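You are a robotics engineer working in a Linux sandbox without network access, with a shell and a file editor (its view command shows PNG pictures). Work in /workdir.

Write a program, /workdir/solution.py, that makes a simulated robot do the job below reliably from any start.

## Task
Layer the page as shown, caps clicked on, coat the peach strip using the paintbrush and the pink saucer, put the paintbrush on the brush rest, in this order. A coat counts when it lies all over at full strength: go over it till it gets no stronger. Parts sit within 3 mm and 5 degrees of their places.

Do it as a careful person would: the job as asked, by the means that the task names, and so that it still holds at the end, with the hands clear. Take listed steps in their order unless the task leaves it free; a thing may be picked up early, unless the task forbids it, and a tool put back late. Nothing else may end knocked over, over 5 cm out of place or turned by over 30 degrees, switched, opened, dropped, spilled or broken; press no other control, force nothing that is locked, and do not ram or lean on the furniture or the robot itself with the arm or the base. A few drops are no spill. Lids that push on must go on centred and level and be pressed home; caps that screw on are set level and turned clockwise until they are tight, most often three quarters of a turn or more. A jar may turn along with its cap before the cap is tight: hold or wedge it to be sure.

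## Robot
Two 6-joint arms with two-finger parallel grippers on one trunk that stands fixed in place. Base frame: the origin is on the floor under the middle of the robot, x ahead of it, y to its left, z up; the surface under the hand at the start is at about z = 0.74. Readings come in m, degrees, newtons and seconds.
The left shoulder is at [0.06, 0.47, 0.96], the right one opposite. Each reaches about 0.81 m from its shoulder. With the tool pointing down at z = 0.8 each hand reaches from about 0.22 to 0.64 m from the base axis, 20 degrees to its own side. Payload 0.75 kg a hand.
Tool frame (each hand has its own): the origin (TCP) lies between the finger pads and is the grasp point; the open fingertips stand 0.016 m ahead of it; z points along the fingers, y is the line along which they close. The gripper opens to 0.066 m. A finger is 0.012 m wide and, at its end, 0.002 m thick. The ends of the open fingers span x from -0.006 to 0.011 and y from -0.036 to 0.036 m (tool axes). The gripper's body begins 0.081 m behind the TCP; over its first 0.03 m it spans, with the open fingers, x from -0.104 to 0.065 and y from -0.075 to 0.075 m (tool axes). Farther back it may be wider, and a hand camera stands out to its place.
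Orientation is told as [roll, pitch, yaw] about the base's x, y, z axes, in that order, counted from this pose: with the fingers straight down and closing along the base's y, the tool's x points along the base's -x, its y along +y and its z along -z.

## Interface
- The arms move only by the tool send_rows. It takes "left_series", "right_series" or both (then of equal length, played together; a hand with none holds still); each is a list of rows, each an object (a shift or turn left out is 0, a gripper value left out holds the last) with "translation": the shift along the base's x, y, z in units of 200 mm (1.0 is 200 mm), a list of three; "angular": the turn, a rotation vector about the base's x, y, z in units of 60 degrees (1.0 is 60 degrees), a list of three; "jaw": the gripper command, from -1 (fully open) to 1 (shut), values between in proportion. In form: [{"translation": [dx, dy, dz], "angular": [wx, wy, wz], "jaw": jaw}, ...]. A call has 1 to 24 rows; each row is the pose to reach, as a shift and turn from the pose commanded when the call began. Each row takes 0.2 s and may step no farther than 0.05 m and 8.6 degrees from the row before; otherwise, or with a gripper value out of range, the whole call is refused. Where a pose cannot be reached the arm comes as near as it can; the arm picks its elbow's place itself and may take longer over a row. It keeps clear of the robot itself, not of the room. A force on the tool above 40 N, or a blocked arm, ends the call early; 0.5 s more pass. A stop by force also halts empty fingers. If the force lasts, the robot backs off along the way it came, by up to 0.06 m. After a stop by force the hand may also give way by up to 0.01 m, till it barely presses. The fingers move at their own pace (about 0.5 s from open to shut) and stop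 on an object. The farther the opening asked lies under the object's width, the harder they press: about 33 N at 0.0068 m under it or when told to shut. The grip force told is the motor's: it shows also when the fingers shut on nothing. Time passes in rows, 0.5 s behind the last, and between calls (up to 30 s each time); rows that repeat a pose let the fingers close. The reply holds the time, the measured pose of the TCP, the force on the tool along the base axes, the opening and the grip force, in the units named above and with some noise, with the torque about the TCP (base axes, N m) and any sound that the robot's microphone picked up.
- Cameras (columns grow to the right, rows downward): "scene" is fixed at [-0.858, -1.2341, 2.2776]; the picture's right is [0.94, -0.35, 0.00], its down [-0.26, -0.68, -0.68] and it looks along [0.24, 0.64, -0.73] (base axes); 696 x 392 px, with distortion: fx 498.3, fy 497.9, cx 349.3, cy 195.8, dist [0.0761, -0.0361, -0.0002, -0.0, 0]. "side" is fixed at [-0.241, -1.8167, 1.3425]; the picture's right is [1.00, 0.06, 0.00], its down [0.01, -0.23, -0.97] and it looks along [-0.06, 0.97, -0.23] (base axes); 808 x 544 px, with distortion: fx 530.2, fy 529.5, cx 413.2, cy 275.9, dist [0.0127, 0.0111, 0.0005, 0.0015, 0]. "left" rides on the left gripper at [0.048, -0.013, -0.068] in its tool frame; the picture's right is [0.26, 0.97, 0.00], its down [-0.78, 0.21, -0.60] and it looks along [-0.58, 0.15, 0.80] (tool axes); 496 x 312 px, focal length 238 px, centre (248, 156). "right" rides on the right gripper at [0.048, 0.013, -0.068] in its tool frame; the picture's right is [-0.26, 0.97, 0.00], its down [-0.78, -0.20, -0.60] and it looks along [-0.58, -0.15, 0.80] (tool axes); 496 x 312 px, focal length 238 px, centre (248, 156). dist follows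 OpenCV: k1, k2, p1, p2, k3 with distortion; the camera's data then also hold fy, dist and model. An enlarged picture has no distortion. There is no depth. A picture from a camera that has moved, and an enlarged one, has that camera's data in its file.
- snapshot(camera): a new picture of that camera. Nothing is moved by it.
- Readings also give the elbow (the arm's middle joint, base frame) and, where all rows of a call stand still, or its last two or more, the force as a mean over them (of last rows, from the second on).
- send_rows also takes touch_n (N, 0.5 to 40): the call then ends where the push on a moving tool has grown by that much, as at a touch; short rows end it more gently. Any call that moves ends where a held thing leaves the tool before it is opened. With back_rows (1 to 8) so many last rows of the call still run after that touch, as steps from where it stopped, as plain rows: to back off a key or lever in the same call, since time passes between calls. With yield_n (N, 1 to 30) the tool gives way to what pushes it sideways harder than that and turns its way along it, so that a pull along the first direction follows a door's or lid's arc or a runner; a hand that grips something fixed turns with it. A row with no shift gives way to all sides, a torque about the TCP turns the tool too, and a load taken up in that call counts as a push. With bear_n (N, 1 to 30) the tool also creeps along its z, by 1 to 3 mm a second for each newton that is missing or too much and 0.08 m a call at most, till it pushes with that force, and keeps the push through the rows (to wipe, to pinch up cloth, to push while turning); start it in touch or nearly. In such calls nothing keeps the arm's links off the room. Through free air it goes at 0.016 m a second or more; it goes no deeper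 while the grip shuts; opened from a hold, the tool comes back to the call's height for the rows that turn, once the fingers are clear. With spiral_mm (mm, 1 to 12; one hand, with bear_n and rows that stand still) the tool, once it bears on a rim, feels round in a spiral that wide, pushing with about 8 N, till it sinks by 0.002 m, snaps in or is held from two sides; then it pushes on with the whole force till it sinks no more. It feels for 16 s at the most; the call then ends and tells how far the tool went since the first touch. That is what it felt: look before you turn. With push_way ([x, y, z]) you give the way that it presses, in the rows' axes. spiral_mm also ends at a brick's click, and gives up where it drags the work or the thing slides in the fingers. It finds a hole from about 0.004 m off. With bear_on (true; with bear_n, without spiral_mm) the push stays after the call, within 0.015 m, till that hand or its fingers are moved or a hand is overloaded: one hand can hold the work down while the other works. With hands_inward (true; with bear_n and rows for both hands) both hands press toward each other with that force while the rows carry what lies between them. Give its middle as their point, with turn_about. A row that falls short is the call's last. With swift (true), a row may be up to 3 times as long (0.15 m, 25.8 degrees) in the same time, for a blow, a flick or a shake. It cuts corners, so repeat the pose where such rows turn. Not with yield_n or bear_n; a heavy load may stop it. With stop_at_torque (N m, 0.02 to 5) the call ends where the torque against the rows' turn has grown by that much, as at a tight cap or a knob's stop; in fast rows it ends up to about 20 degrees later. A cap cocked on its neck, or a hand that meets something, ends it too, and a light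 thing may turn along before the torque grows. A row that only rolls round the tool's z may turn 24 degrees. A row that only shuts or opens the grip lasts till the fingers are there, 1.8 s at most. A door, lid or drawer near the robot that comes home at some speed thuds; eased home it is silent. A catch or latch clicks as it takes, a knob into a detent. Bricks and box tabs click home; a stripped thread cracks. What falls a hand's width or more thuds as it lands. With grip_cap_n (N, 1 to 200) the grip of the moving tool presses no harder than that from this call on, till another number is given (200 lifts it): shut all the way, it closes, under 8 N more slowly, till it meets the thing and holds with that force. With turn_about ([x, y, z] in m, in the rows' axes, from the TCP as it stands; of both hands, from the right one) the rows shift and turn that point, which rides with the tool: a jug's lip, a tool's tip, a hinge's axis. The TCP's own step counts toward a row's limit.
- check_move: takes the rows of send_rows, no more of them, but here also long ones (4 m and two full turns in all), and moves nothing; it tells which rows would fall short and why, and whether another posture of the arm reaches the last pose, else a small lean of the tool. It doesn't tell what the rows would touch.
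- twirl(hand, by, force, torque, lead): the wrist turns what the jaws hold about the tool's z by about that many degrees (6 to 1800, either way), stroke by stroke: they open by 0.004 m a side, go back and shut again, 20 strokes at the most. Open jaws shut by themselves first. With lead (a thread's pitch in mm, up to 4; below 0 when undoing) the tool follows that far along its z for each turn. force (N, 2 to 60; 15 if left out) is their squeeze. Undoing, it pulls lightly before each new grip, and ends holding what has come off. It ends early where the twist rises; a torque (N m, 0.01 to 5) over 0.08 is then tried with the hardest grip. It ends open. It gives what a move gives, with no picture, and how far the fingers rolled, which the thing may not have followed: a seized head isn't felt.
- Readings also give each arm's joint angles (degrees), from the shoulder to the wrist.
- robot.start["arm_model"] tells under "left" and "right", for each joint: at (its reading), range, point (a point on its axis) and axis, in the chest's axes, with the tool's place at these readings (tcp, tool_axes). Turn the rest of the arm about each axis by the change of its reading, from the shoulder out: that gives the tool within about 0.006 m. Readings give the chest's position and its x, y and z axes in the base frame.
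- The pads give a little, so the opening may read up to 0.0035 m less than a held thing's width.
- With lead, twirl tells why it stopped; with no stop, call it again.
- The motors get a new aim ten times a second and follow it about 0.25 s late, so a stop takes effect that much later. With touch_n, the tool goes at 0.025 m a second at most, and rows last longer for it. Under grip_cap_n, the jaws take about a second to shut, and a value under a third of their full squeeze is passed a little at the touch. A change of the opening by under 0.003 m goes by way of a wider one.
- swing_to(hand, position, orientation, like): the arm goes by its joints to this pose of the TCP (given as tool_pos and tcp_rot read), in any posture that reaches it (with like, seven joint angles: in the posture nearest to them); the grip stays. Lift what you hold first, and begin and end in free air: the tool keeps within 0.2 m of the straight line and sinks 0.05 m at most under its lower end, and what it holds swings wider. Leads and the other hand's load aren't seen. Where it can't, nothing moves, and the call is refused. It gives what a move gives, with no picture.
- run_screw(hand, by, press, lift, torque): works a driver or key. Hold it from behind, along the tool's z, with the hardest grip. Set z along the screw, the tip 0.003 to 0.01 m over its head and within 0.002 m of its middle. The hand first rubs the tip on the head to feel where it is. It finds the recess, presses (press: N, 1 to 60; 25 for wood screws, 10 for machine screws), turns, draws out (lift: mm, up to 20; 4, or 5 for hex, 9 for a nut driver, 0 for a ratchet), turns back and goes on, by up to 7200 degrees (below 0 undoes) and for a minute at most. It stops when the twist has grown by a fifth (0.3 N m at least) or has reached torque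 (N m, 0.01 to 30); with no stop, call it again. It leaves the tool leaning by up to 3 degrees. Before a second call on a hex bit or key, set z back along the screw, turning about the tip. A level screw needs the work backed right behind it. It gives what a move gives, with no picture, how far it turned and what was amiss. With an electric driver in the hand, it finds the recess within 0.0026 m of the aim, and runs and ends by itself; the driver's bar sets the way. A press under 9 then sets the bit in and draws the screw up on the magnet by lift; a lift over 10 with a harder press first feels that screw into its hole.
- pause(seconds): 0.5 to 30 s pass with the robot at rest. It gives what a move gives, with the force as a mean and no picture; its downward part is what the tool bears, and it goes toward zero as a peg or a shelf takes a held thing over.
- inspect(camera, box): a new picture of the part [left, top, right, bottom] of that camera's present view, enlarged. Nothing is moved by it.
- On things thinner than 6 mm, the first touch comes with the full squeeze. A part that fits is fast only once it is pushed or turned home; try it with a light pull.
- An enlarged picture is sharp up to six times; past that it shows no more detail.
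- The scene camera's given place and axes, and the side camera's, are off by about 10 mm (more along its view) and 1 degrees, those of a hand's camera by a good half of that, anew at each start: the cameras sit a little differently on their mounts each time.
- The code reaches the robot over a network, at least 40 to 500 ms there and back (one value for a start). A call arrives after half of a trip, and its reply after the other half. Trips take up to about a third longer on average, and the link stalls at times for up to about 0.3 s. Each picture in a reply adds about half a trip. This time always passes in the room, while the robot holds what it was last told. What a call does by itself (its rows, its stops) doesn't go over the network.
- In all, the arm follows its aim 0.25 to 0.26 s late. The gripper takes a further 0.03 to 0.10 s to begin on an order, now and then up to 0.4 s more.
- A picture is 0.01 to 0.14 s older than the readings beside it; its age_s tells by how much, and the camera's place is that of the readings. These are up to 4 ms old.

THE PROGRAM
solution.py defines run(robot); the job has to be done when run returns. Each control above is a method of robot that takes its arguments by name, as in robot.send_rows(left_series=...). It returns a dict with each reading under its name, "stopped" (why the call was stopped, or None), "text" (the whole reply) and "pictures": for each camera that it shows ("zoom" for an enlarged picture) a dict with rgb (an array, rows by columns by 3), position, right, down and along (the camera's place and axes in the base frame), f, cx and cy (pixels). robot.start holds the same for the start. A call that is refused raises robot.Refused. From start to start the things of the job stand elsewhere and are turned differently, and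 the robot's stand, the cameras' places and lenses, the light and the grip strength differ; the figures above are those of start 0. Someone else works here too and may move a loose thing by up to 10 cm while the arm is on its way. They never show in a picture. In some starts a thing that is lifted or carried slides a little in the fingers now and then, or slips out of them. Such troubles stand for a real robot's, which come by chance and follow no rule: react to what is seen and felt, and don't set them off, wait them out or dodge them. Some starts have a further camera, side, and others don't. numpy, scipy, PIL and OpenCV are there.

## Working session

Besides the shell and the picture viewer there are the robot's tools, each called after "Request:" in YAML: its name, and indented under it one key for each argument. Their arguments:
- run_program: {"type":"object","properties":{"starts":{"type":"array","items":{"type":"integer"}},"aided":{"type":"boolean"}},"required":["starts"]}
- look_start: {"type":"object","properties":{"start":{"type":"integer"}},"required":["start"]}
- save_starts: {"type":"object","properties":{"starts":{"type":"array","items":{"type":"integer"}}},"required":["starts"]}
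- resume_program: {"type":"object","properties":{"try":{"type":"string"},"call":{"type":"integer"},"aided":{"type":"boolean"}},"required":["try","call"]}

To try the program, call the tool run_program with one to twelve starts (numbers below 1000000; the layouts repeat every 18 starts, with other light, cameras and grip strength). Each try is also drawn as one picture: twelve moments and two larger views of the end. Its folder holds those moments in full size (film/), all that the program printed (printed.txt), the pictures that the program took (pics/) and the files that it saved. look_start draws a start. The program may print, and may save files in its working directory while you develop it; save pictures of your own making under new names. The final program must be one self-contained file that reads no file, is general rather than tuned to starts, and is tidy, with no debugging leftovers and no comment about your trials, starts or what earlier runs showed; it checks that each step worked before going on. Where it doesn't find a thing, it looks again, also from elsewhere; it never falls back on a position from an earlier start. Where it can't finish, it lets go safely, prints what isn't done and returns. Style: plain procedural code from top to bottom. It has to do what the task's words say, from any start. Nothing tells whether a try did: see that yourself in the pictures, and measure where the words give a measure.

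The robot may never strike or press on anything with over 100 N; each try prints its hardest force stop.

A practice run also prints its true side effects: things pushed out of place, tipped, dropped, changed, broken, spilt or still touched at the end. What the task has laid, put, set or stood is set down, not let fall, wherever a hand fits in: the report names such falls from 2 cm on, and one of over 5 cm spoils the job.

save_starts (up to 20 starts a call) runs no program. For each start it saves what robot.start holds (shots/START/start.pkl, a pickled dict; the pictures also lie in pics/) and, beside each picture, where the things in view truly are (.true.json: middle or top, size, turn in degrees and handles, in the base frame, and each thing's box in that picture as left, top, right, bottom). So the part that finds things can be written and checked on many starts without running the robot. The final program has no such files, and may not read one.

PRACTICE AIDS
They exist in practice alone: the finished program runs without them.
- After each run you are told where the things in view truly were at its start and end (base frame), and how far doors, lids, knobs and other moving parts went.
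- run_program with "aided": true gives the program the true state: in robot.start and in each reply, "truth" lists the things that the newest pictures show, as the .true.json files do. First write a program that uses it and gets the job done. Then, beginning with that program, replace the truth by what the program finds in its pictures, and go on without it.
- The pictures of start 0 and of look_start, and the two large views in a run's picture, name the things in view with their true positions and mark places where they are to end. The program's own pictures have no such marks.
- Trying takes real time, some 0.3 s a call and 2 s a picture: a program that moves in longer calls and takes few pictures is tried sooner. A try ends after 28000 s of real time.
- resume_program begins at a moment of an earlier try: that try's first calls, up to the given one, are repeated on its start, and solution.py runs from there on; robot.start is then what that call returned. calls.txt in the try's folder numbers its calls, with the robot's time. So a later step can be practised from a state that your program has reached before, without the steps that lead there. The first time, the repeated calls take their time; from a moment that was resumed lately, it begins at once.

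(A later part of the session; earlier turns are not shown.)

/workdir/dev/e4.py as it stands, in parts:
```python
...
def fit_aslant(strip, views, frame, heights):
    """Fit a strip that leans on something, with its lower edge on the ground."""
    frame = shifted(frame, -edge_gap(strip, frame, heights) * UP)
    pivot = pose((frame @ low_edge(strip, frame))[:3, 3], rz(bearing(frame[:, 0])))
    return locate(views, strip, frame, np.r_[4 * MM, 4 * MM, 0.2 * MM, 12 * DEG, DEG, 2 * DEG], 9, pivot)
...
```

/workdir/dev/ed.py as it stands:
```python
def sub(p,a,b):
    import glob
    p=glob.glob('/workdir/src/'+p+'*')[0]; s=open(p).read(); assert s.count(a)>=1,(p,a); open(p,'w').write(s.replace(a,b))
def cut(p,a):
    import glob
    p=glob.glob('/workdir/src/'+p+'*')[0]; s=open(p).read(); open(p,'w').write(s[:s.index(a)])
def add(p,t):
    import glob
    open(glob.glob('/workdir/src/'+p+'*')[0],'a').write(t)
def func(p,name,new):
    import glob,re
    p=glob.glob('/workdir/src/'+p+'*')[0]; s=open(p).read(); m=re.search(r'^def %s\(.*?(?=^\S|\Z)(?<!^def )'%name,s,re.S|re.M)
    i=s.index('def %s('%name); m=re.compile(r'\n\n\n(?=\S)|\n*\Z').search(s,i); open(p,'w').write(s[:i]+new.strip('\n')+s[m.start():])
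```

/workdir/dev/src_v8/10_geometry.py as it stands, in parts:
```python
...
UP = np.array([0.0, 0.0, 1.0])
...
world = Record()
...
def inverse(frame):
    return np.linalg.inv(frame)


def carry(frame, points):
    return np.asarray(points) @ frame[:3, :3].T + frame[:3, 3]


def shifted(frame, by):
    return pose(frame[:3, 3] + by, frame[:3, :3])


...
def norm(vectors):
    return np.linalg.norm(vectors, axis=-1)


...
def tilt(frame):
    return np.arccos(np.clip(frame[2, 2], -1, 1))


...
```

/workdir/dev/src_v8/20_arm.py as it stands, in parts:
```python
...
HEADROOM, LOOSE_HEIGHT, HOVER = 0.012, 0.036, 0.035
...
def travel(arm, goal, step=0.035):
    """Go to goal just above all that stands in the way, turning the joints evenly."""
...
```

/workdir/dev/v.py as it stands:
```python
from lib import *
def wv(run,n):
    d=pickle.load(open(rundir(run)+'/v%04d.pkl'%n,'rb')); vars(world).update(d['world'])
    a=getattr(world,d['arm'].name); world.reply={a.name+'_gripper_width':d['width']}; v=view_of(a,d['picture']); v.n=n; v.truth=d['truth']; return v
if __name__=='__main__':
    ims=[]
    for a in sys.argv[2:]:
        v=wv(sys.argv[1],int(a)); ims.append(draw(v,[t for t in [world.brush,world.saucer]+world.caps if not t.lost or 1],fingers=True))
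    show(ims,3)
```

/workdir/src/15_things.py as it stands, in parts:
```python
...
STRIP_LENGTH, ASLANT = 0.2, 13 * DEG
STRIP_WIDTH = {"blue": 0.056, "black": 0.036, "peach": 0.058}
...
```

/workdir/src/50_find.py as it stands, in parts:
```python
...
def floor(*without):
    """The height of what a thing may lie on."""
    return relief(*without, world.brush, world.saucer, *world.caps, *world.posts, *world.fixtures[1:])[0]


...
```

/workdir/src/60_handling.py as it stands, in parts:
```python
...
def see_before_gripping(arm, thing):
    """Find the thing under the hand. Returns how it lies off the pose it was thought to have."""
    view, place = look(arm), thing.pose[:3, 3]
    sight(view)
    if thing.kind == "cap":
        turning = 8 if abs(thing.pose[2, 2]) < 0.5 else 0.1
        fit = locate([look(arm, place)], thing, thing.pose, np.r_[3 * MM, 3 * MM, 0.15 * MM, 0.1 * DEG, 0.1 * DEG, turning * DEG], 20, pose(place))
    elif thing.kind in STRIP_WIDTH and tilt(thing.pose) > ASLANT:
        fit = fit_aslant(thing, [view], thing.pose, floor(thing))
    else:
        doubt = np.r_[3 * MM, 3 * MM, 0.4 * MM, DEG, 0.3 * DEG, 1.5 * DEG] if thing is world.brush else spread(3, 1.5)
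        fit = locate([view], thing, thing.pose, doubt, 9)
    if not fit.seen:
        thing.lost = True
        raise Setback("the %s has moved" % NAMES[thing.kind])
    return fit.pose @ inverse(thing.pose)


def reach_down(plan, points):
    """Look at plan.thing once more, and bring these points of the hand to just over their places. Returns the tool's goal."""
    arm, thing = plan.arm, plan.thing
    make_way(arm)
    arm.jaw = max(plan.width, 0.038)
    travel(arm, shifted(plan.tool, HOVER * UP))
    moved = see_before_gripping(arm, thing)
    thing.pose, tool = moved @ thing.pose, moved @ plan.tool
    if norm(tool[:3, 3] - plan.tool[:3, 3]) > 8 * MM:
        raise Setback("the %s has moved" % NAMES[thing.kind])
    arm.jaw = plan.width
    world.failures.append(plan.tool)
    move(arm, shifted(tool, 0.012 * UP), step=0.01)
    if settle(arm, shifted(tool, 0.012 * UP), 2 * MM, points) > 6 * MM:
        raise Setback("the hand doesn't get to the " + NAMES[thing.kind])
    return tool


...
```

```bash
cd /workdir && cat dev/hooks.py dev/xf.py dev/xv.py dev/xe.py dev/mk.sh dev/lg.sh dev/cand.txt; head -30 runs/079_start71/log.txt | cut -c1-250; ls runs/079_start71 | head -30
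```

```text
# ================= debug hooks
import pickle, copy, time, os
import sys,types
_m=types.ModuleType('rec'); _m.Record=Record; Record.__module__='rec'; sys.modules['rec']=_m
np.set_printoptions(precision=4,suppress=True,linewidth=200)
DBG=Record(n=0,calls=0,views=[],truth=None)
class Spy:
    def __init__(s,r): s.r=r; s.start=r.start; s.Refused=r.Refused
    def __getattr__(s,k):
        f=getattr(s.r,k)
        def g(**a):
            r=f(**a); DBG.calls+=1
            if 'truth' in r: DBG.truth=r['truth']
            if r.get('stopped'): print('  [%d] STOPPED'%DBG.calls,r['stopped'])
            for l in r.get('text','').split('\n'):
                if any(w in l.lower() for w in('sound','heard','click','thud','out of reach')): print('  [%d]'%DBG.calls,l[:200])
            return r
        return g
_view_of=view_of
def view_of(arm,picture):
    v=_view_of(arm,picture); v.n=DBG.calls
    w=copy.deepcopy({k:x for k,x in vars(world).items() if k not in('robot','reply','views')}) if getattr(DBG,'deep',0) else None
    pickle.dump(dict(picture=picture,arm=arm,width=v.width,world=w,truth=DBG.truth),open('v%04d.pkl'%DBG.calls,'wb'))
    return v
_sight=sight
def sight(view,*a,**k):
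    e=view.eye.copy(); ok=_sight(view,*a,**k); arm=view.arm
    d=difference(e,arm.sightings[-1][1]) if ok else np.zeros(6); d2=difference(view.eye,arm.sightings[-1][1]) if ok else d
    if getattr(DBG,'loud',0) or (ok and len(arm.sightings)>9 and norm(d[:3])>.0015) or not ok: print('  [%d] sight'%view.n,arm.name,ok,six(d),'left',six(d2))
    return ok
def showcal(arm): print(arm.name,'off',(arm.offsets/DEG).round(2),'sh',arm.shoulder.round(4),'mount',((arm.mount-arm.told_mount)[:3,3]*1e3).round(1),(turn_vector(arm.mount[:3,:3]@arm.told_mount[:3,:3].T)/DEG).round(2))
def ckpt(name=''):
    print('CKPT',name,DBG.calls); pickle.dump({k:x for k,x in vars(world).items() if k!='robot'},open('ckpt%d.pkl'%DBG.calls,'wb'))
def restore(robot,run,n):
    import glob
    world.sounds=[]; world.failures=[]; vars(world).update(pickle.load(open((glob.glob('/workdir/runs/%s/ckpt%d.pkl'%(run,n)) or glob.glob('/workdir/runs/%s*/ckpt%d.pkl'%(run,n)))[0],'rb'))); world.robot=Spy(robot); DBG.calls=n
def truth(name,cam='scene'):
    r=world.robot.snapshot(camera=cam)
    for t in r.get('truth',[]):
        if name in t['name']: print('   T',t['name'],t.get('centre'),t.get('yaw'),t.get('tilt'),t.get('foot_top_z'),t.get('now',''))
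def state(arm,tag=''):
    r=world.reply; T=where(arm); print('  [%d]'%DBG.calls,tag,(T[:3,3]*1e3).round(1),'F',r[arm.name+'_ft_force'],r.get(arm.name+'_mean force'),'w',opening(arm),r[arm.name+'_finger_force'])
def six(d): return np.r_[d[:3]*1e3,d[3:]/DEG].round(1)
def P(T): return (T[:3,3]*1e3).round().astype(int)
def say(*a): print('[%d]'%DBG.calls,*a)
_locate=locate
def locate(views,thing,frame,*a,**k):
    f=_locate(views,thing,frame,*a,**k); who=sys._getframe(1).f_code.co_name
    if who not in('fit_cap',) and not(who=='fit_grip' and (not f.seen or thing.kind!='brush' and a[1]!=20)) and sys._getframe(2).f_code.co_name!='find' or 0: say('  loc',who[:12],thing.kind,six(difference(frame,f.pose)),f.count,'%.2f'%f.share,f.seen)
    return f
_settle=settle
def settle(arm,*a,**k):
    n=DBG.calls; r=_settle(arm,*a,**k); say('  settle %.1f mm'%(r*1e3),DBG.calls-n); return r
_take=take
def take(plan):
    T=plan.tool; z=T[:3,2]; yaw=bearing(T[:,1])-np.pi/2
    say('TAKE',plan.arm.name,plan.thing.kind,P(plan.thing.pose),'tilt %d'%(tilt(plan.thing.pose)/DEG),'yaw %d pitch %d'%(wrap(yaw)/DEG,np.arcsin(z@rz(yaw)[:,0])/DEG),'w',plan.width,'score %.2f'%plan.score)
    _take(plan); say('  held',opening(plan.arm),six(difference(inverse(plan.thing.pose)@plan.tool,plan.arm.grip)))
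_press=press
def press(arm,goal,force):
    z=where(arm)[2,3]-goal[2,3]; _press(arm,goal,force); say('  press',force,'from %.1f'%(z*1e3),'to',((where(arm)-goal)[:3,3]*1e3).round(1),world.reply.get(arm.name+'_mean force'),world.sounds)
_let_go=let_go
def let_go(arm,w): state(arm,'let go'); _let_go(arm,w)
_check_cap=check_cap
def check_cap(cap):
    old=list(world.caps); _check_cap(cap); new=[c for c in world.caps if c not in old]
    say('check',P(cap.pose),'->',[(P(c.pose),round(tilt(c.pose)/DEG),round(bearing(c.pose[:,2])/DEG)) for c in new])
_find=find
def find(thing,views):
    r=_find(thing,views); say('FIND',thing.kind,r,P(thing.pose),round(bearing(thing.pose[:,0])/DEG),round(tilt(thing.pose)/DEG)); return r
def _si(s,m): Exception.__init__(s,m); say('SETBACK' if isinstance(s,Setback) else 'TROUBLE',m)
Setback.__init__=_si; Trouble.__init__=_si
_keep=keep_trying
def keep_trying(step,*a):
    say('STEP',step.__name__,[x if isinstance(x,int) else P(x.pose) for x in a],'t=%d'%world.reply['clock']); r=_keep(step,*a); world.done=getattr(world,'done',0)+1; ckpt(); return r
DBG.deep=1
_shades=shades
def shades():
    s=_shades(); say('  shades',' '.join('%d/%d'%tuple(r*100) for r in s)); return s
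_stroke=stroke
def stroke(patches,deeper):
    say('STROKE',patches[[0,-1]],deeper,[(e and (round(bearing(e.tip[:,0])/DEG),round(tilt(e.tip)/DEG),round(float(e.score),1))) for e in stroke_ends(world.right.grip,relief(world.brush))]); _stroke(patches,deeper)
_show_brush=show_brush
def show_brush():
    r=_show_brush(); g=world.right.grip; say('SHOWN loaded',r,'grip',P(g),'pitch %.1f'%(np.arcsin(g[0,2])/DEG),'roll %.0f'%roll_of(g),'w',opening(world.right))
    if getattr(DBG,'tr',0): DBG.tr('shown')
    return r
_run=run
def run(robot): _run(Spy(robot))
DBG.setbacks=0; DBG.most=99
def _si(s,m):
    Exception.__init__(s,m); say('SETBACK' if isinstance(s,Setback) else 'TROUBLE',m); DBG.setbacks+=1
    if DBG.setbacks>DBG.most: raise SystemExit
Setback.__init__=_si; Trouble.__init__=_si
def restore_view(robot,run,n):
    import glob
    vars(world).update(pickle.load(open((glob.glob('/workdir/runs/%s/v%04d.pkl'%(run,n)) or glob.glob('/workdir/runs/%s*/v%04d.pkl'%(run,n)))[0],'rb'))['world']); world.robot=Spy(robot); world.reply=robot.start; DBG.calls=n
def tr(tag,J=None,cam='right',use=False):
    J=DBG.J if J is None else J
    r=world.robot.snapshot(camera=cam); T={t['name']:t for t in r.get('truth',[])}; arm=world.right
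    if 'paintbrush' not in T or 'paintbrush bristles' not in T:
        if cam!='left': return tr(tag,J,'scene' if cam=='right' else 'left',use)
        return say('T',tag,'unseen')
    b,h=T['paintbrush'],T['paintbrush bristles']; c=np.array(b['centre'])-J; p=np.array(h['pivot'])-J; W=where(arm)
    x=(p-c)/norm(p-c); y=np.array(h['axis'],float); y-=x*(x@y); y/=norm(y); y*=np.sign(y@W[:3,1])
    B=pose(p-x*.096,np.array([x,y,np.cross(x,y)]).T); I=inverse(W)@B
    say('T',tag,'pivot',(p*1e3).round().astype(int),'bend',h['now'],'slope %.0f'%(-np.arcsin(x[2])/DEG),'pitch %.1f'%(np.arcsin(I[2,0])/DEG),'roll %.0f'%(np.arcsin(I[1,2])/DEG),'err',((p-carry(W@inverse(arm.grip),[.096,0,0]))*1e3).round(1) if arm.held else '')
    if use: arm.grip=inverse(B)@W
    return pose(-BRUSH_TIP)@arm.grip
DBG.J=(.4385,.05,.74)
DBG.deep=1; DBG.most=12
import builtins
LOG=open('log.txt','w'); DBG.short=[]
def print(*a,**k):
    builtins.print(*a,file=LOG,flush=True,**k); s=' '.join(map(str,a))
    if any(w in s for w in ('SETBACK','TROUBLE','Stopped','may not','not drawn')): builtins.print(s[:110])
_locate2=locate
def locate(views,thing,frame,*a,**k):
    f=_locate(views,thing,frame,*a,**k); who=sys._getframe(1).f_code.co_name
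    if who not in('fit_cap','fit_grip') and sys._getframe(2).f_code.co_name!='find': say('  loc',who[:12],thing.kind,six(difference(frame,f.pose)),f.count,'%.2f'%f.share,f.seen)
    return f
_fit_grip=fit_grip
def fit_grip(arm,*a):
    g=arm.grip; _fit_grip(arm,*a)
    if arm.held.kind!='brush': say('  grip',arm.held.kind,six(difference(inverse(g),inverse(arm.grip))))
_run2=run
def run(robot):
    J=[t['centre'] for t in robot.start.get('truth',[]) if 'journal' in t['name']]
    if J: DBG.J=(J[0][0],J[0][1],.74); DBG.tr=tr
    _run2(robot)
def tr(tag,J=None,cam='right',use=False):
    J=DBG.J if J is None else J
    r=world.robot.snapshot(camera=cam); T={t['name']:t for t in r.get('truth',[])}; arm=world.right
    if 'paintbrush' not in T or 'paintbrush bristles' not in T:
        if cam!='left': return tr(tag,J,'scene' if cam=='right' else 'left',use)
        return say('T',tag,'unseen')
    b,h=T['paintbrush'],T['paintbrush bristles']; c=np.array(b['centre'])-J; p=np.array(h['pivot'])-J; W=where(arm)
    x=(p-c)/norm(p-c); y=np.array(h['axis'],float); y-=x*(x@y); y/=norm(y); y*=np.sign(y@W[:3,1])
    B=pose(p-x*.096,np.array([x,y,np.cross(x,y)]).T); I=inverse(W)@B
    say('T',tag,'pivot',(p*1e3).round().astype(int),'bend',h['now'],'slope %.0f'%(-np.arcsin(x[2])/DEG),'pitch %.1f'%(np.arcsin(I[2,0])/DEG),'roll %.0f'%(np.arcsin(I[1,2])/DEG),'err',((p-carry(W@inverse(arm.grip),[.096,0,0]))*1e3).round(1) if arm.held else '')
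    if use: arm.grip=inverse(B)@W
    return pose(-BRUSH_TIP)@arm.grip
DBG.J=(.4385,.05,.74)
DBG.deep=1; DBG.most=12
import builtins
LOG=open('log.txt','w'); DBG.short=[]
def print(*a,**k):
    builtins.print(*a,file=LOG,flush=True,**k); s=' '.join(map(str,a))
    if any(w in s for w in ('SETBACK','TROUBLE','Stopped','may not','not drawn')): builtins.print(s[:110])
_locate2=locate
def locate(views,thing,frame,*a,**k):
    f=_locate(views,thing,frame,*a,**k); who=sys._getframe(1).f_code.co_name
    if who not in('fit_cap','fit_grip') and sys._getframe(2).f_code.co_name!='find': say('  loc',who[:12],thing.kind,six(difference(frame,f.pose)),f.count,'%.2f'%f.share,f.seen)
    return f
_fit_grip=fit_grip
def fit_grip(arm,*a):
    g=arm.grip; _fit_grip(arm,*a)
    if arm.held.kind!='brush': say('  grip',arm.held.kind,six(difference(inverse(g),inverse(arm.grip))))
_run2=run
def run(robot):
    J=[t['centre'] for t in robot.start.get('truth',[]) if 'journal' in t['name']]
    if J: DBG.J=(J[0][0],J[0][1],.74); DBG.tr=tr
    _run2(robot)
import glob
CAND=[l.split() for l in open('/workdir/dev/cand.txt')]
_keep3=keep_trying; DBG.skip=0; DBG.only=1; DBG.most=20
def keep_trying(step,*a):
    if DBG.skip>0: DBG.skip-=1; return
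    if DBG.only<=0: builtins.print('DONE'); raise SystemExit
    DBG.only-=1
    return _keep3(step,*a)
def set_up(robot):
    pos=np.array(next(iter(robot.start['pictures'].values()))['position'])
    for r,n in CAND:
        d=pickle.load(open('/workdir/runs/%s/v%04d.pkl'%(r,int(n)),'rb'))
        if norm(np.array(d['picture']['position'])-pos)<.0006: break
    else: raise RuntimeError('no view')
    builtins.print('from',r,n); restore_view(robot.r,r,int(n)); DBG.skip=world.done
    DBG.J=pickle.load(open('/workdir/dev/truth18.pkl','rb'))[int(r.split('start')[1])%18][1]; DBG.tr=tr
def run(robot): _run2(robot)
_reach_down=reach_down
def reach_down(plan,points):
    if plan.width==0: T=plan.tool; z=T[:3,2]; yaw=bearing(T[:,1])-np.pi/2; say('DRAW',plan.arm.name,P(plan.thing.pose),'yaw %d pitch %d'%(wrap(yaw)/DEG,np.arcsin(z@rz(yaw)[:,0])/DEG),'score %.2f'%plan.score)
    return _reach_down(plan,points)
def tr(tag,J=None,cam='right',use=False):
    J=DBG.J if J is None else J
    r=world.robot.snapshot(camera=cam); T={t['name']:t for t in r.get('truth',[])}; arm=world.right
    if 'paintbrush' not in T or 'paintbrush bristles' not in T:
        if cam!='left': return tr(tag,J,'scene' if cam=='right' else 'left',use)
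        return say('T',tag,'unseen')
    b,h=T['paintbrush'],T['paintbrush bristles']; c=np.array(b['centre'])-J; p=np.array(h['pivot'])-J; W=where(arm)
    x=(p-c)/norm(p-c); y=np.array(h['axis'],float); y-=x*(x@y); y/=norm(y); y*=np.sign(y@W[:3,1])
    B=pose(p-x*.096,np.array([x,y,np.cross(x,y)]).T); I=inverse(W)@B
    say('T',tag,'pivot',(p*1e3).round().astype(int),'bend',h['now'],'slope %.0f'%(-np.arcsin(x[2])/DEG),'pitch %.1f'%(np.arcsin(I[2,0])/DEG),'roll %.0f'%(np.arcsin(I[1,2])/DEG),'err',((p-carry(W@inverse(arm.grip),[.096,0,0]))*1e3).round(1) if arm.held else '')
    if use: arm.grip=inverse(B)@W
    return pose(-BRUSH_TIP)@arm.grip
DBG.J=(.4385,.05,.74)
DBG.deep=1; DBG.most=12
import builtins
LOG=open('log.txt','w'); DBG.short=[]
def print(*a,**k):
    builtins.print(*a,file=LOG,flush=True,**k); s=' '.join(map(str,a))
    if any(w in s for w in ('SETBACK','TROUBLE','Stopped','may not','not drawn')): builtins.print(s[:110])
_locate2=locate
def locate(views,thing,frame,*a,**k):
    f=_locate(views,thing,frame,*a,**k); who=sys._getframe(1).f_code.co_name
    if who not in('fit_cap','fit_grip') and sys._getframe(2).f_code.co_name!='find': say('  loc',who[:12],thing.kind,six(difference(frame,f.pose)),f.count,'%.2f'%f.share,f.seen)
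    return f
_fit_grip=fit_grip
def fit_grip(arm,*a):
    g=arm.grip; _fit_grip(arm,*a)
    if arm.held.kind!='brush': say('  grip',arm.held.kind,six(difference(inverse(g),inverse(arm.grip))))
_run2=run
def run(robot):
    J=[t['centre'] for t in robot.start.get('truth',[]) if 'journal' in t['name']]
    if J: DBG.J=(J[0][0],J[0][1],.74); DBG.tr=tr
    _run2(robot)
DBG.most=30; DBG.todo={0,1,2,3,4}; DBG.rng=None
_take4=take
def take(plan):
    _take4(plan)
    if DBG.rng is None: DBG.rng=np.random.default_rng(int(abs(world.robot.start['left_tool_pos'][0]*1e4+world.robot.start['right_tool_pos'][1]*1e6)))
    i=world.strips.index(plan.thing) if plan.thing.kind in STRIP_WIDTH else -1
    if i in DBG.todo and sys._getframe(1).f_code.co_name=='move_strip':
        DBG.todo.remove(i); f=DBG.rng.uniform(0.04,.85)
        arm=plan.arm; a=where(arm); b=shifted(plan.seat@arm.grip,(0.05-plan.seat[2,3])*UP)
        g=pose(a[:3,3]*(1-f)+b[:3,3]*f,rz(DBG.rng.normal(0,2*DEG))@b[:3,:3]); g[2,3]=b[2,3]; g[0,3]+=DBG.rng.uniform(0,.02)
        travel(arm,within_reach(arm,g)); say('DROP',plan.thing.kind,round(f,2)); set_jaw(arm,WIDEST); move(arm,within_reach(arm,shifted(g,.015*UP)))
        r=world.robot.snapshot(camera='scene')
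        for t in r['truth']:
            if plan.thing.kind in t['name'] and 'strip' in t['name']: say('   truth',((np.array(t['centre'])-DBG.J)*1e3).round(),t.get('yaw'),t.get('tilt'))
        set_jaw(arm,0)
_keep5=keep_trying
def keep_trying(step,*a):
    if step.__name__=='cap_post': builtins.print('LAYERS DONE'); raise SystemExit
    return _keep5(step,*a)
def print(*a,**k):
    builtins.print(*a,file=LOG,flush=True,**k); s=' '.join(map(str,a))
    if any(w in s for w in ('SETBACK','TROUBLE','Stopped')) and 'slipped' not in s: builtins.print(s[:110])
#!/bin/bash
# mk.sh [experiment] : assemble solution.py
cd /workdir; if [ -z "$1" ]; then cat src/*.py > solution.py; else cat src/*.py dev/hooks.py dev/$1.py > solution.py; fi; python3 -c "import ast;ast.parse(open('solution.py').read())"
#!/bin/bash
# short log of the newest (or named) run
d=$(ls -d /workdir/runs/${1:-0}* | tail -1); grep -v "sight\|settle\|let go\|CKPT\| T shown\|heard" $d/log.txt | cut -c1-${2:-120}
075_start89 117
075_start76 266
075_start85 103
074_start71 143
[143] STEP lay_layer [1] t=260
[143] DRAW left [  9 286  16] yaw -90 pitch 39 score 9.45
  [145] sight left True [-0.3  1.2 -1.5  0.2  0.3  0.2] left [ 0.1  1.1 -1.3  0.2  0.2  0. ]
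[145]   loc fit_aslant black [-0.5  6.3  0.6  9.3 -0.  -1.3] 43 0.30 False
[145] SETBACK the black strip has moved
  [147] sight left True [ 0.8  0.9 -1.   0.1 -0.1  0. ] left [ 0.8  0.6 -0.9  0.  -0.1  0. ]
  [149] sight left True [ 0.8  0.1 -2.3  0.3 -0.4  0. ] left [ 1.   0.1 -2.2  0.3 -0.4  0. ]
[152]   loc fit_aslant black [ 1.3 -0.8  0.2  0.2 -1.4  0.3] 174 0.58 True
[152]   loc fit_aslant black [ 1.3 -0.9  0.1 -0.4 -1.4  0.3] 175 0.58 True
[152]   loc fit_aslant black [ 1.3 -0.8  0.2  0.2 -1.5  0.3] 175 0.58 True
[152]   loc fit_aslant black [ 1.2 -0.9  0.1 -0.3 -1.5  0.3] 175 0.58 True
[152]   loc fit_aslant black [ 1.3 -0.9  0.2 -0.2 -1.3  0.2] 178 0.59 True
[152]   loc fit_aslant black [ 1.3 -0.8  0.2 -0.1 -1.5  0.3] 175 0.58 True
[152]   loc fit_aslant black [ 1.8  4.8 -9.3 33.3  0.3  0. ] 185 0.68 True
[152]   loc fit_aslant black [ 2.  -3.  -0.5 -7.4 -2.3  0.6] 167 0.56 True
[152]   loc fit_aslant black [ 3.3 10.5 -4.  23.6  0.2  0. ] 77 0.81 True
[152]   loc fit_aslant black [  2.6   4.8  -7.4 -17.1   0.3  -0.1] 77 0.82 True
[152]   loc fit_aslant black [-0.5 14.5  5.4 49.7 -0.2  1.1] 0 0.00 False
[152]   loc fit_aslant black [  4.4   3.6  -6.5 -11.9   0.2   0.1] 40 0.43 False
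[152]   loc fit_aslant black [  0.6  -3.1  -7.8 -27.2  -2.3  -0.2] 155 0.57 True
[152]   loc fit_aslant black [ 9.8 -1.3 -0.5 -3.6  0.5 -0.3] 130 0.42 False
[152]   loc fit_aslant black [ 5.8 -1.6 -1.1 -5.6 -0.3 -0.1] 140 0.45 True
[152]   loc fit_aslant black [12.7  2.6 -3.8 15.8 -0.1  0. ] 123 0.42 False
[152]   loc fit_aslant black [ 9.5 -1.7 -0.7 -5.2  0.5 -0.4] 134 0.44 False
[152]   loc fit_aslant black [ 1.3 -0.8  0.2  0.1 -1.4  0.3] 174 0.58 True
[152]   loc fit_aslant black [ 1.3 -0.8  0.2  0.2 -1.5  0.3] 174 0.58 True
[152]   loc fit_aslant black [ 1.2 -0.8  0.2 -0.1 -1.5  0.3] 175 0.58 True
[152]   loc fit_aslant black [ 1.2 -0.9  0.1 -0.3 -1.5  0.3] 175 0.58 True
[152]   loc fit_aslant black [  0.6  -2.2  -2.9 -10.9  -0.   -0.1] 70 0.84 True
[152]   loc fit_aslant black [ 0.1  2.8 -9.3 31.3  0.  -0. ] 36 0.69 True
calls.txt
film
film.png
log.txt
pics
printed.txt
solution.py
v0145.pkl
v0147.pkl
v0149.pkl
v0152.pkl
v0154.pkl
v0156.pkl
v0158.pkl
v0161.pkl
v0163.pkl
v0165.pkl
v0167.pkl
v0170.pkl
v0172.pkl
v0174.pkl
v0176.pkl
v0179.pkl
v0181.pkl
v0183.pkl
v0185.pkl
v0188.pkl
v0190.pkl
v0192.pkl
v0194.pkl
```

```bash
cd /workdir/dev && cat v2.py && python3 v2.py 079_start71:145 079_start71:147 079_start71:149 079_start71:152
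```

```text
from v import *
ims=[]
for a in sys.argv[1:]:
    r,n=a.split(':'); v=wv(r,int(n)); im=draw(v,[t for t in [world.board,world.page]+world.strips],sc=1); ims.append(im)
show(ims,3)
```

View /workdir/view/a.png

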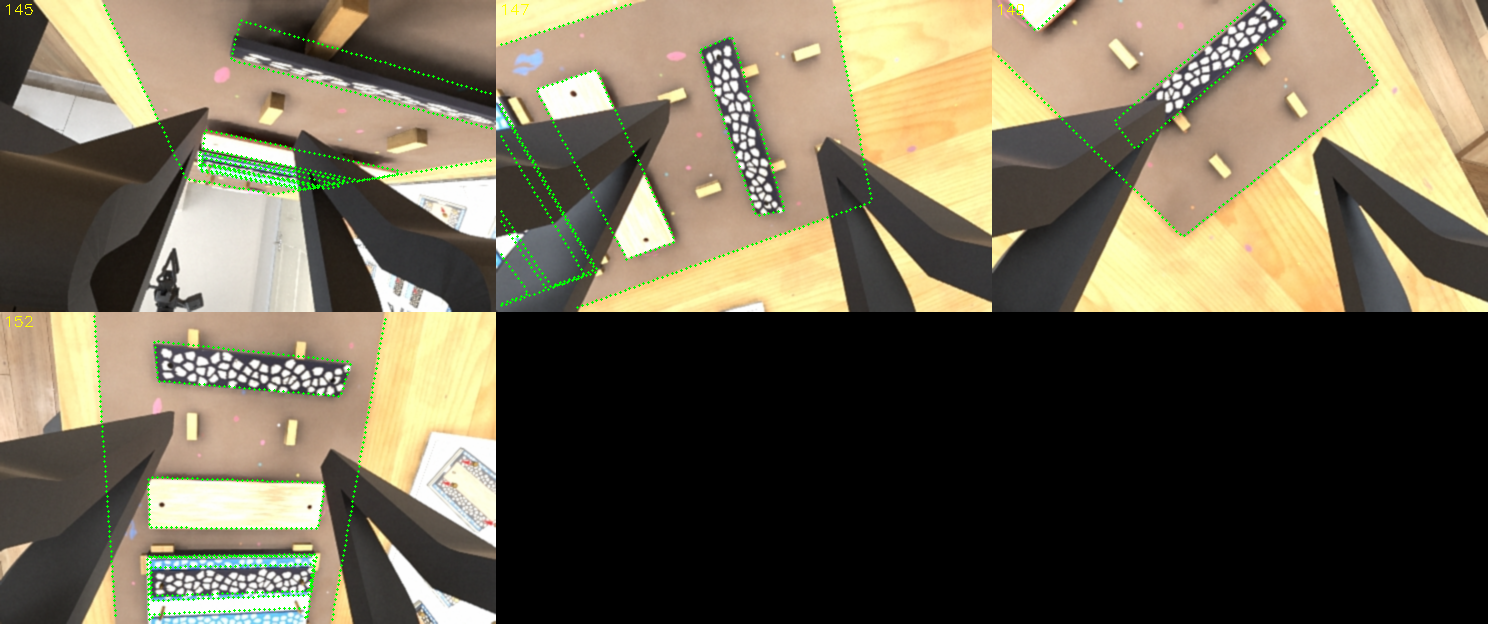

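```bash
cd /workdir/dev && cp -r ../src src_v9 && python3 - <<'E'
from ed import *
sub('60','''    elif thing.kind in STRIP_WIDTH and tilt(thing.pose) > ASLANT:
        fit = fit_aslant(thing, [view], thing.pose, floor(thing))
''','''    elif thing.kind in STRIP_WIDTH and tilt(thing.pose) > ASLANT:
        eye = carry(inverse(thing.pose), view.eye[:3, 3])
        if eye[2] < 0.4 * norm(eye):
            return np.eye(4)
        fit = fit_aslant(thing, [view], thing.pose, floor(thing))
''')
sub('60','''    """Find the thing under the hand. Returns how it lies off the pose it was thought to have."""''','''    """Find the thing under the hand. Returns how it lies off the pose it was thought to have.

    A strip that is seen edge on is left at the pose that the views from above gave.
    """''')
sub('60','''    travel(arm, shifted(plan.tool, HOVER * UP))
    moved = see''','''    travel(arm, shifted(plan.tool, HOVER * UP))
    world.failures.append(plan.tool)
    moved = see''')
sub('60','''    arm.jaw = plan.width
    world.failures.append(plan.tool)
''','''    arm.jaw = plan.width
''')
E
for f in xf xv xe xr; do sed -i "s/if who not in('fit_cap','fit_grip') and sys._getframe(2).f_code.co_name!='find'/if who not in('fit_cap','fit_grip') and sys._getframe(2).f_code.co_name not in('find','strip_fits')/" $f.py; done; ./mk.sh xv
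```

```text
(no output)
```

Request:
resume_program:
  try: "074_start71"
  call: 143
  aided: true

```text
start 71: the program ran to its end; ended at 362 s after 52 calls; force stops 0; side effects: none; picture: runs/080_start71/film.png
truly, at the start (base frame, m): blue strip middle [0.44, 0.175, 0.763], turned -90.0 degrees; blue strip middle [0.44, -0.2, 0.763], turned -90.0 degrees; black strip middle [0.44, 0.255, 0.763], turned -90.0 degrees; black strip middle [0.44, 0.325, 0.763], turned -90.0 degrees; peach strip middle [0.44, 0.088, 0.763], turned -90.0 degrees; post cap middle [0.323, -0.524, 0.746], turned 4.0 degrees; post cap middle [0.293, -0.374, 0.755], turned 114.0 degrees; post cap middle [0.555, -0.486, 0.746], turned 33.0 degrees; post cap middle [0.363, -0.53, 0.746], turned -10.0 degrees; paintbrush middle [0.314, -0.316, 0.756], turned 102.0 degrees; pink saucer middle [0.508, -0.412, 0.755], turned 165.0 degrees; brush rest top [0.415, -0.285, 0.765], turned 90.0 degrees; paintbrush bristles middle [0.293, -0.214, 0.754], turned to 0.1 degrees (shut -45.0, open 45.0); journal with brass posts middle [0.44, -0.05, 0.765], turned -90.0 degrees; brown work board middle [0.44, -0.05, 0.755], turned -90.0 degrees
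truly, at the end (base frame, m): blue strip middle [0.44, -0.01, 0.763], turned -90.0 degrees; blue strip middle [0.439, -0.09, 0.763], turned -90.0 degrees; black strip middle [0.44, -0.09, 0.767], turned -90.0 degrees; black strip middle [0.44, -0.011, 0.767], turned -90.0 degrees; peach strip middle [0.44, 0.088, 0.763], turned -90.0 degrees; post cap middle [0.323, -0.524, 0.746], turned 4.0 degrees; post cap middle [0.293, -0.374, 0.755], turned 114.0 degrees; post cap middle [0.555, -0.486, 0.746], turned 33.0 degrees; post cap middle [0.363, -0.53, 0.746], turned -10.0 degrees; paintbrush middle [0.479, -0.577, 0.747], turned 15.0 degrees; pink saucer middle [0.508, -0.412, 0.755], turned 165.0 degrees; brush rest top [0.415, -0.285, 0.765], turned 90.0 degrees; journal with brass posts middle [0.44, -0.05, 0.765], turned -90.0 degrees; brown work board middle [0.44, -0.05, 0.755], turned -90.0 degrees; paintbrush bristles middle [0.58, -0.55, 0.746], turned to 0.1 degrees (shut -45.0, open 45.0); leaflet middle [0.755, -0.035, 0.873], turned -97.0 degrees
truly, parts that move: paintbrush bristles turns from -45 (shut) to 45 (open) degrees: 0.1 at the start, 0.1 to 0.1 on the way, 0.1 at the end
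from 074_start71 143
DONE
```

```bash
cd /workdir/dev && ./mk.sh xf && df -h /workdir | tail -1 && du -sh /workdir/runs
```

```text
/dev/vda        252G  7.1G   75G   9% /
5.5G	/workdir/runs
```

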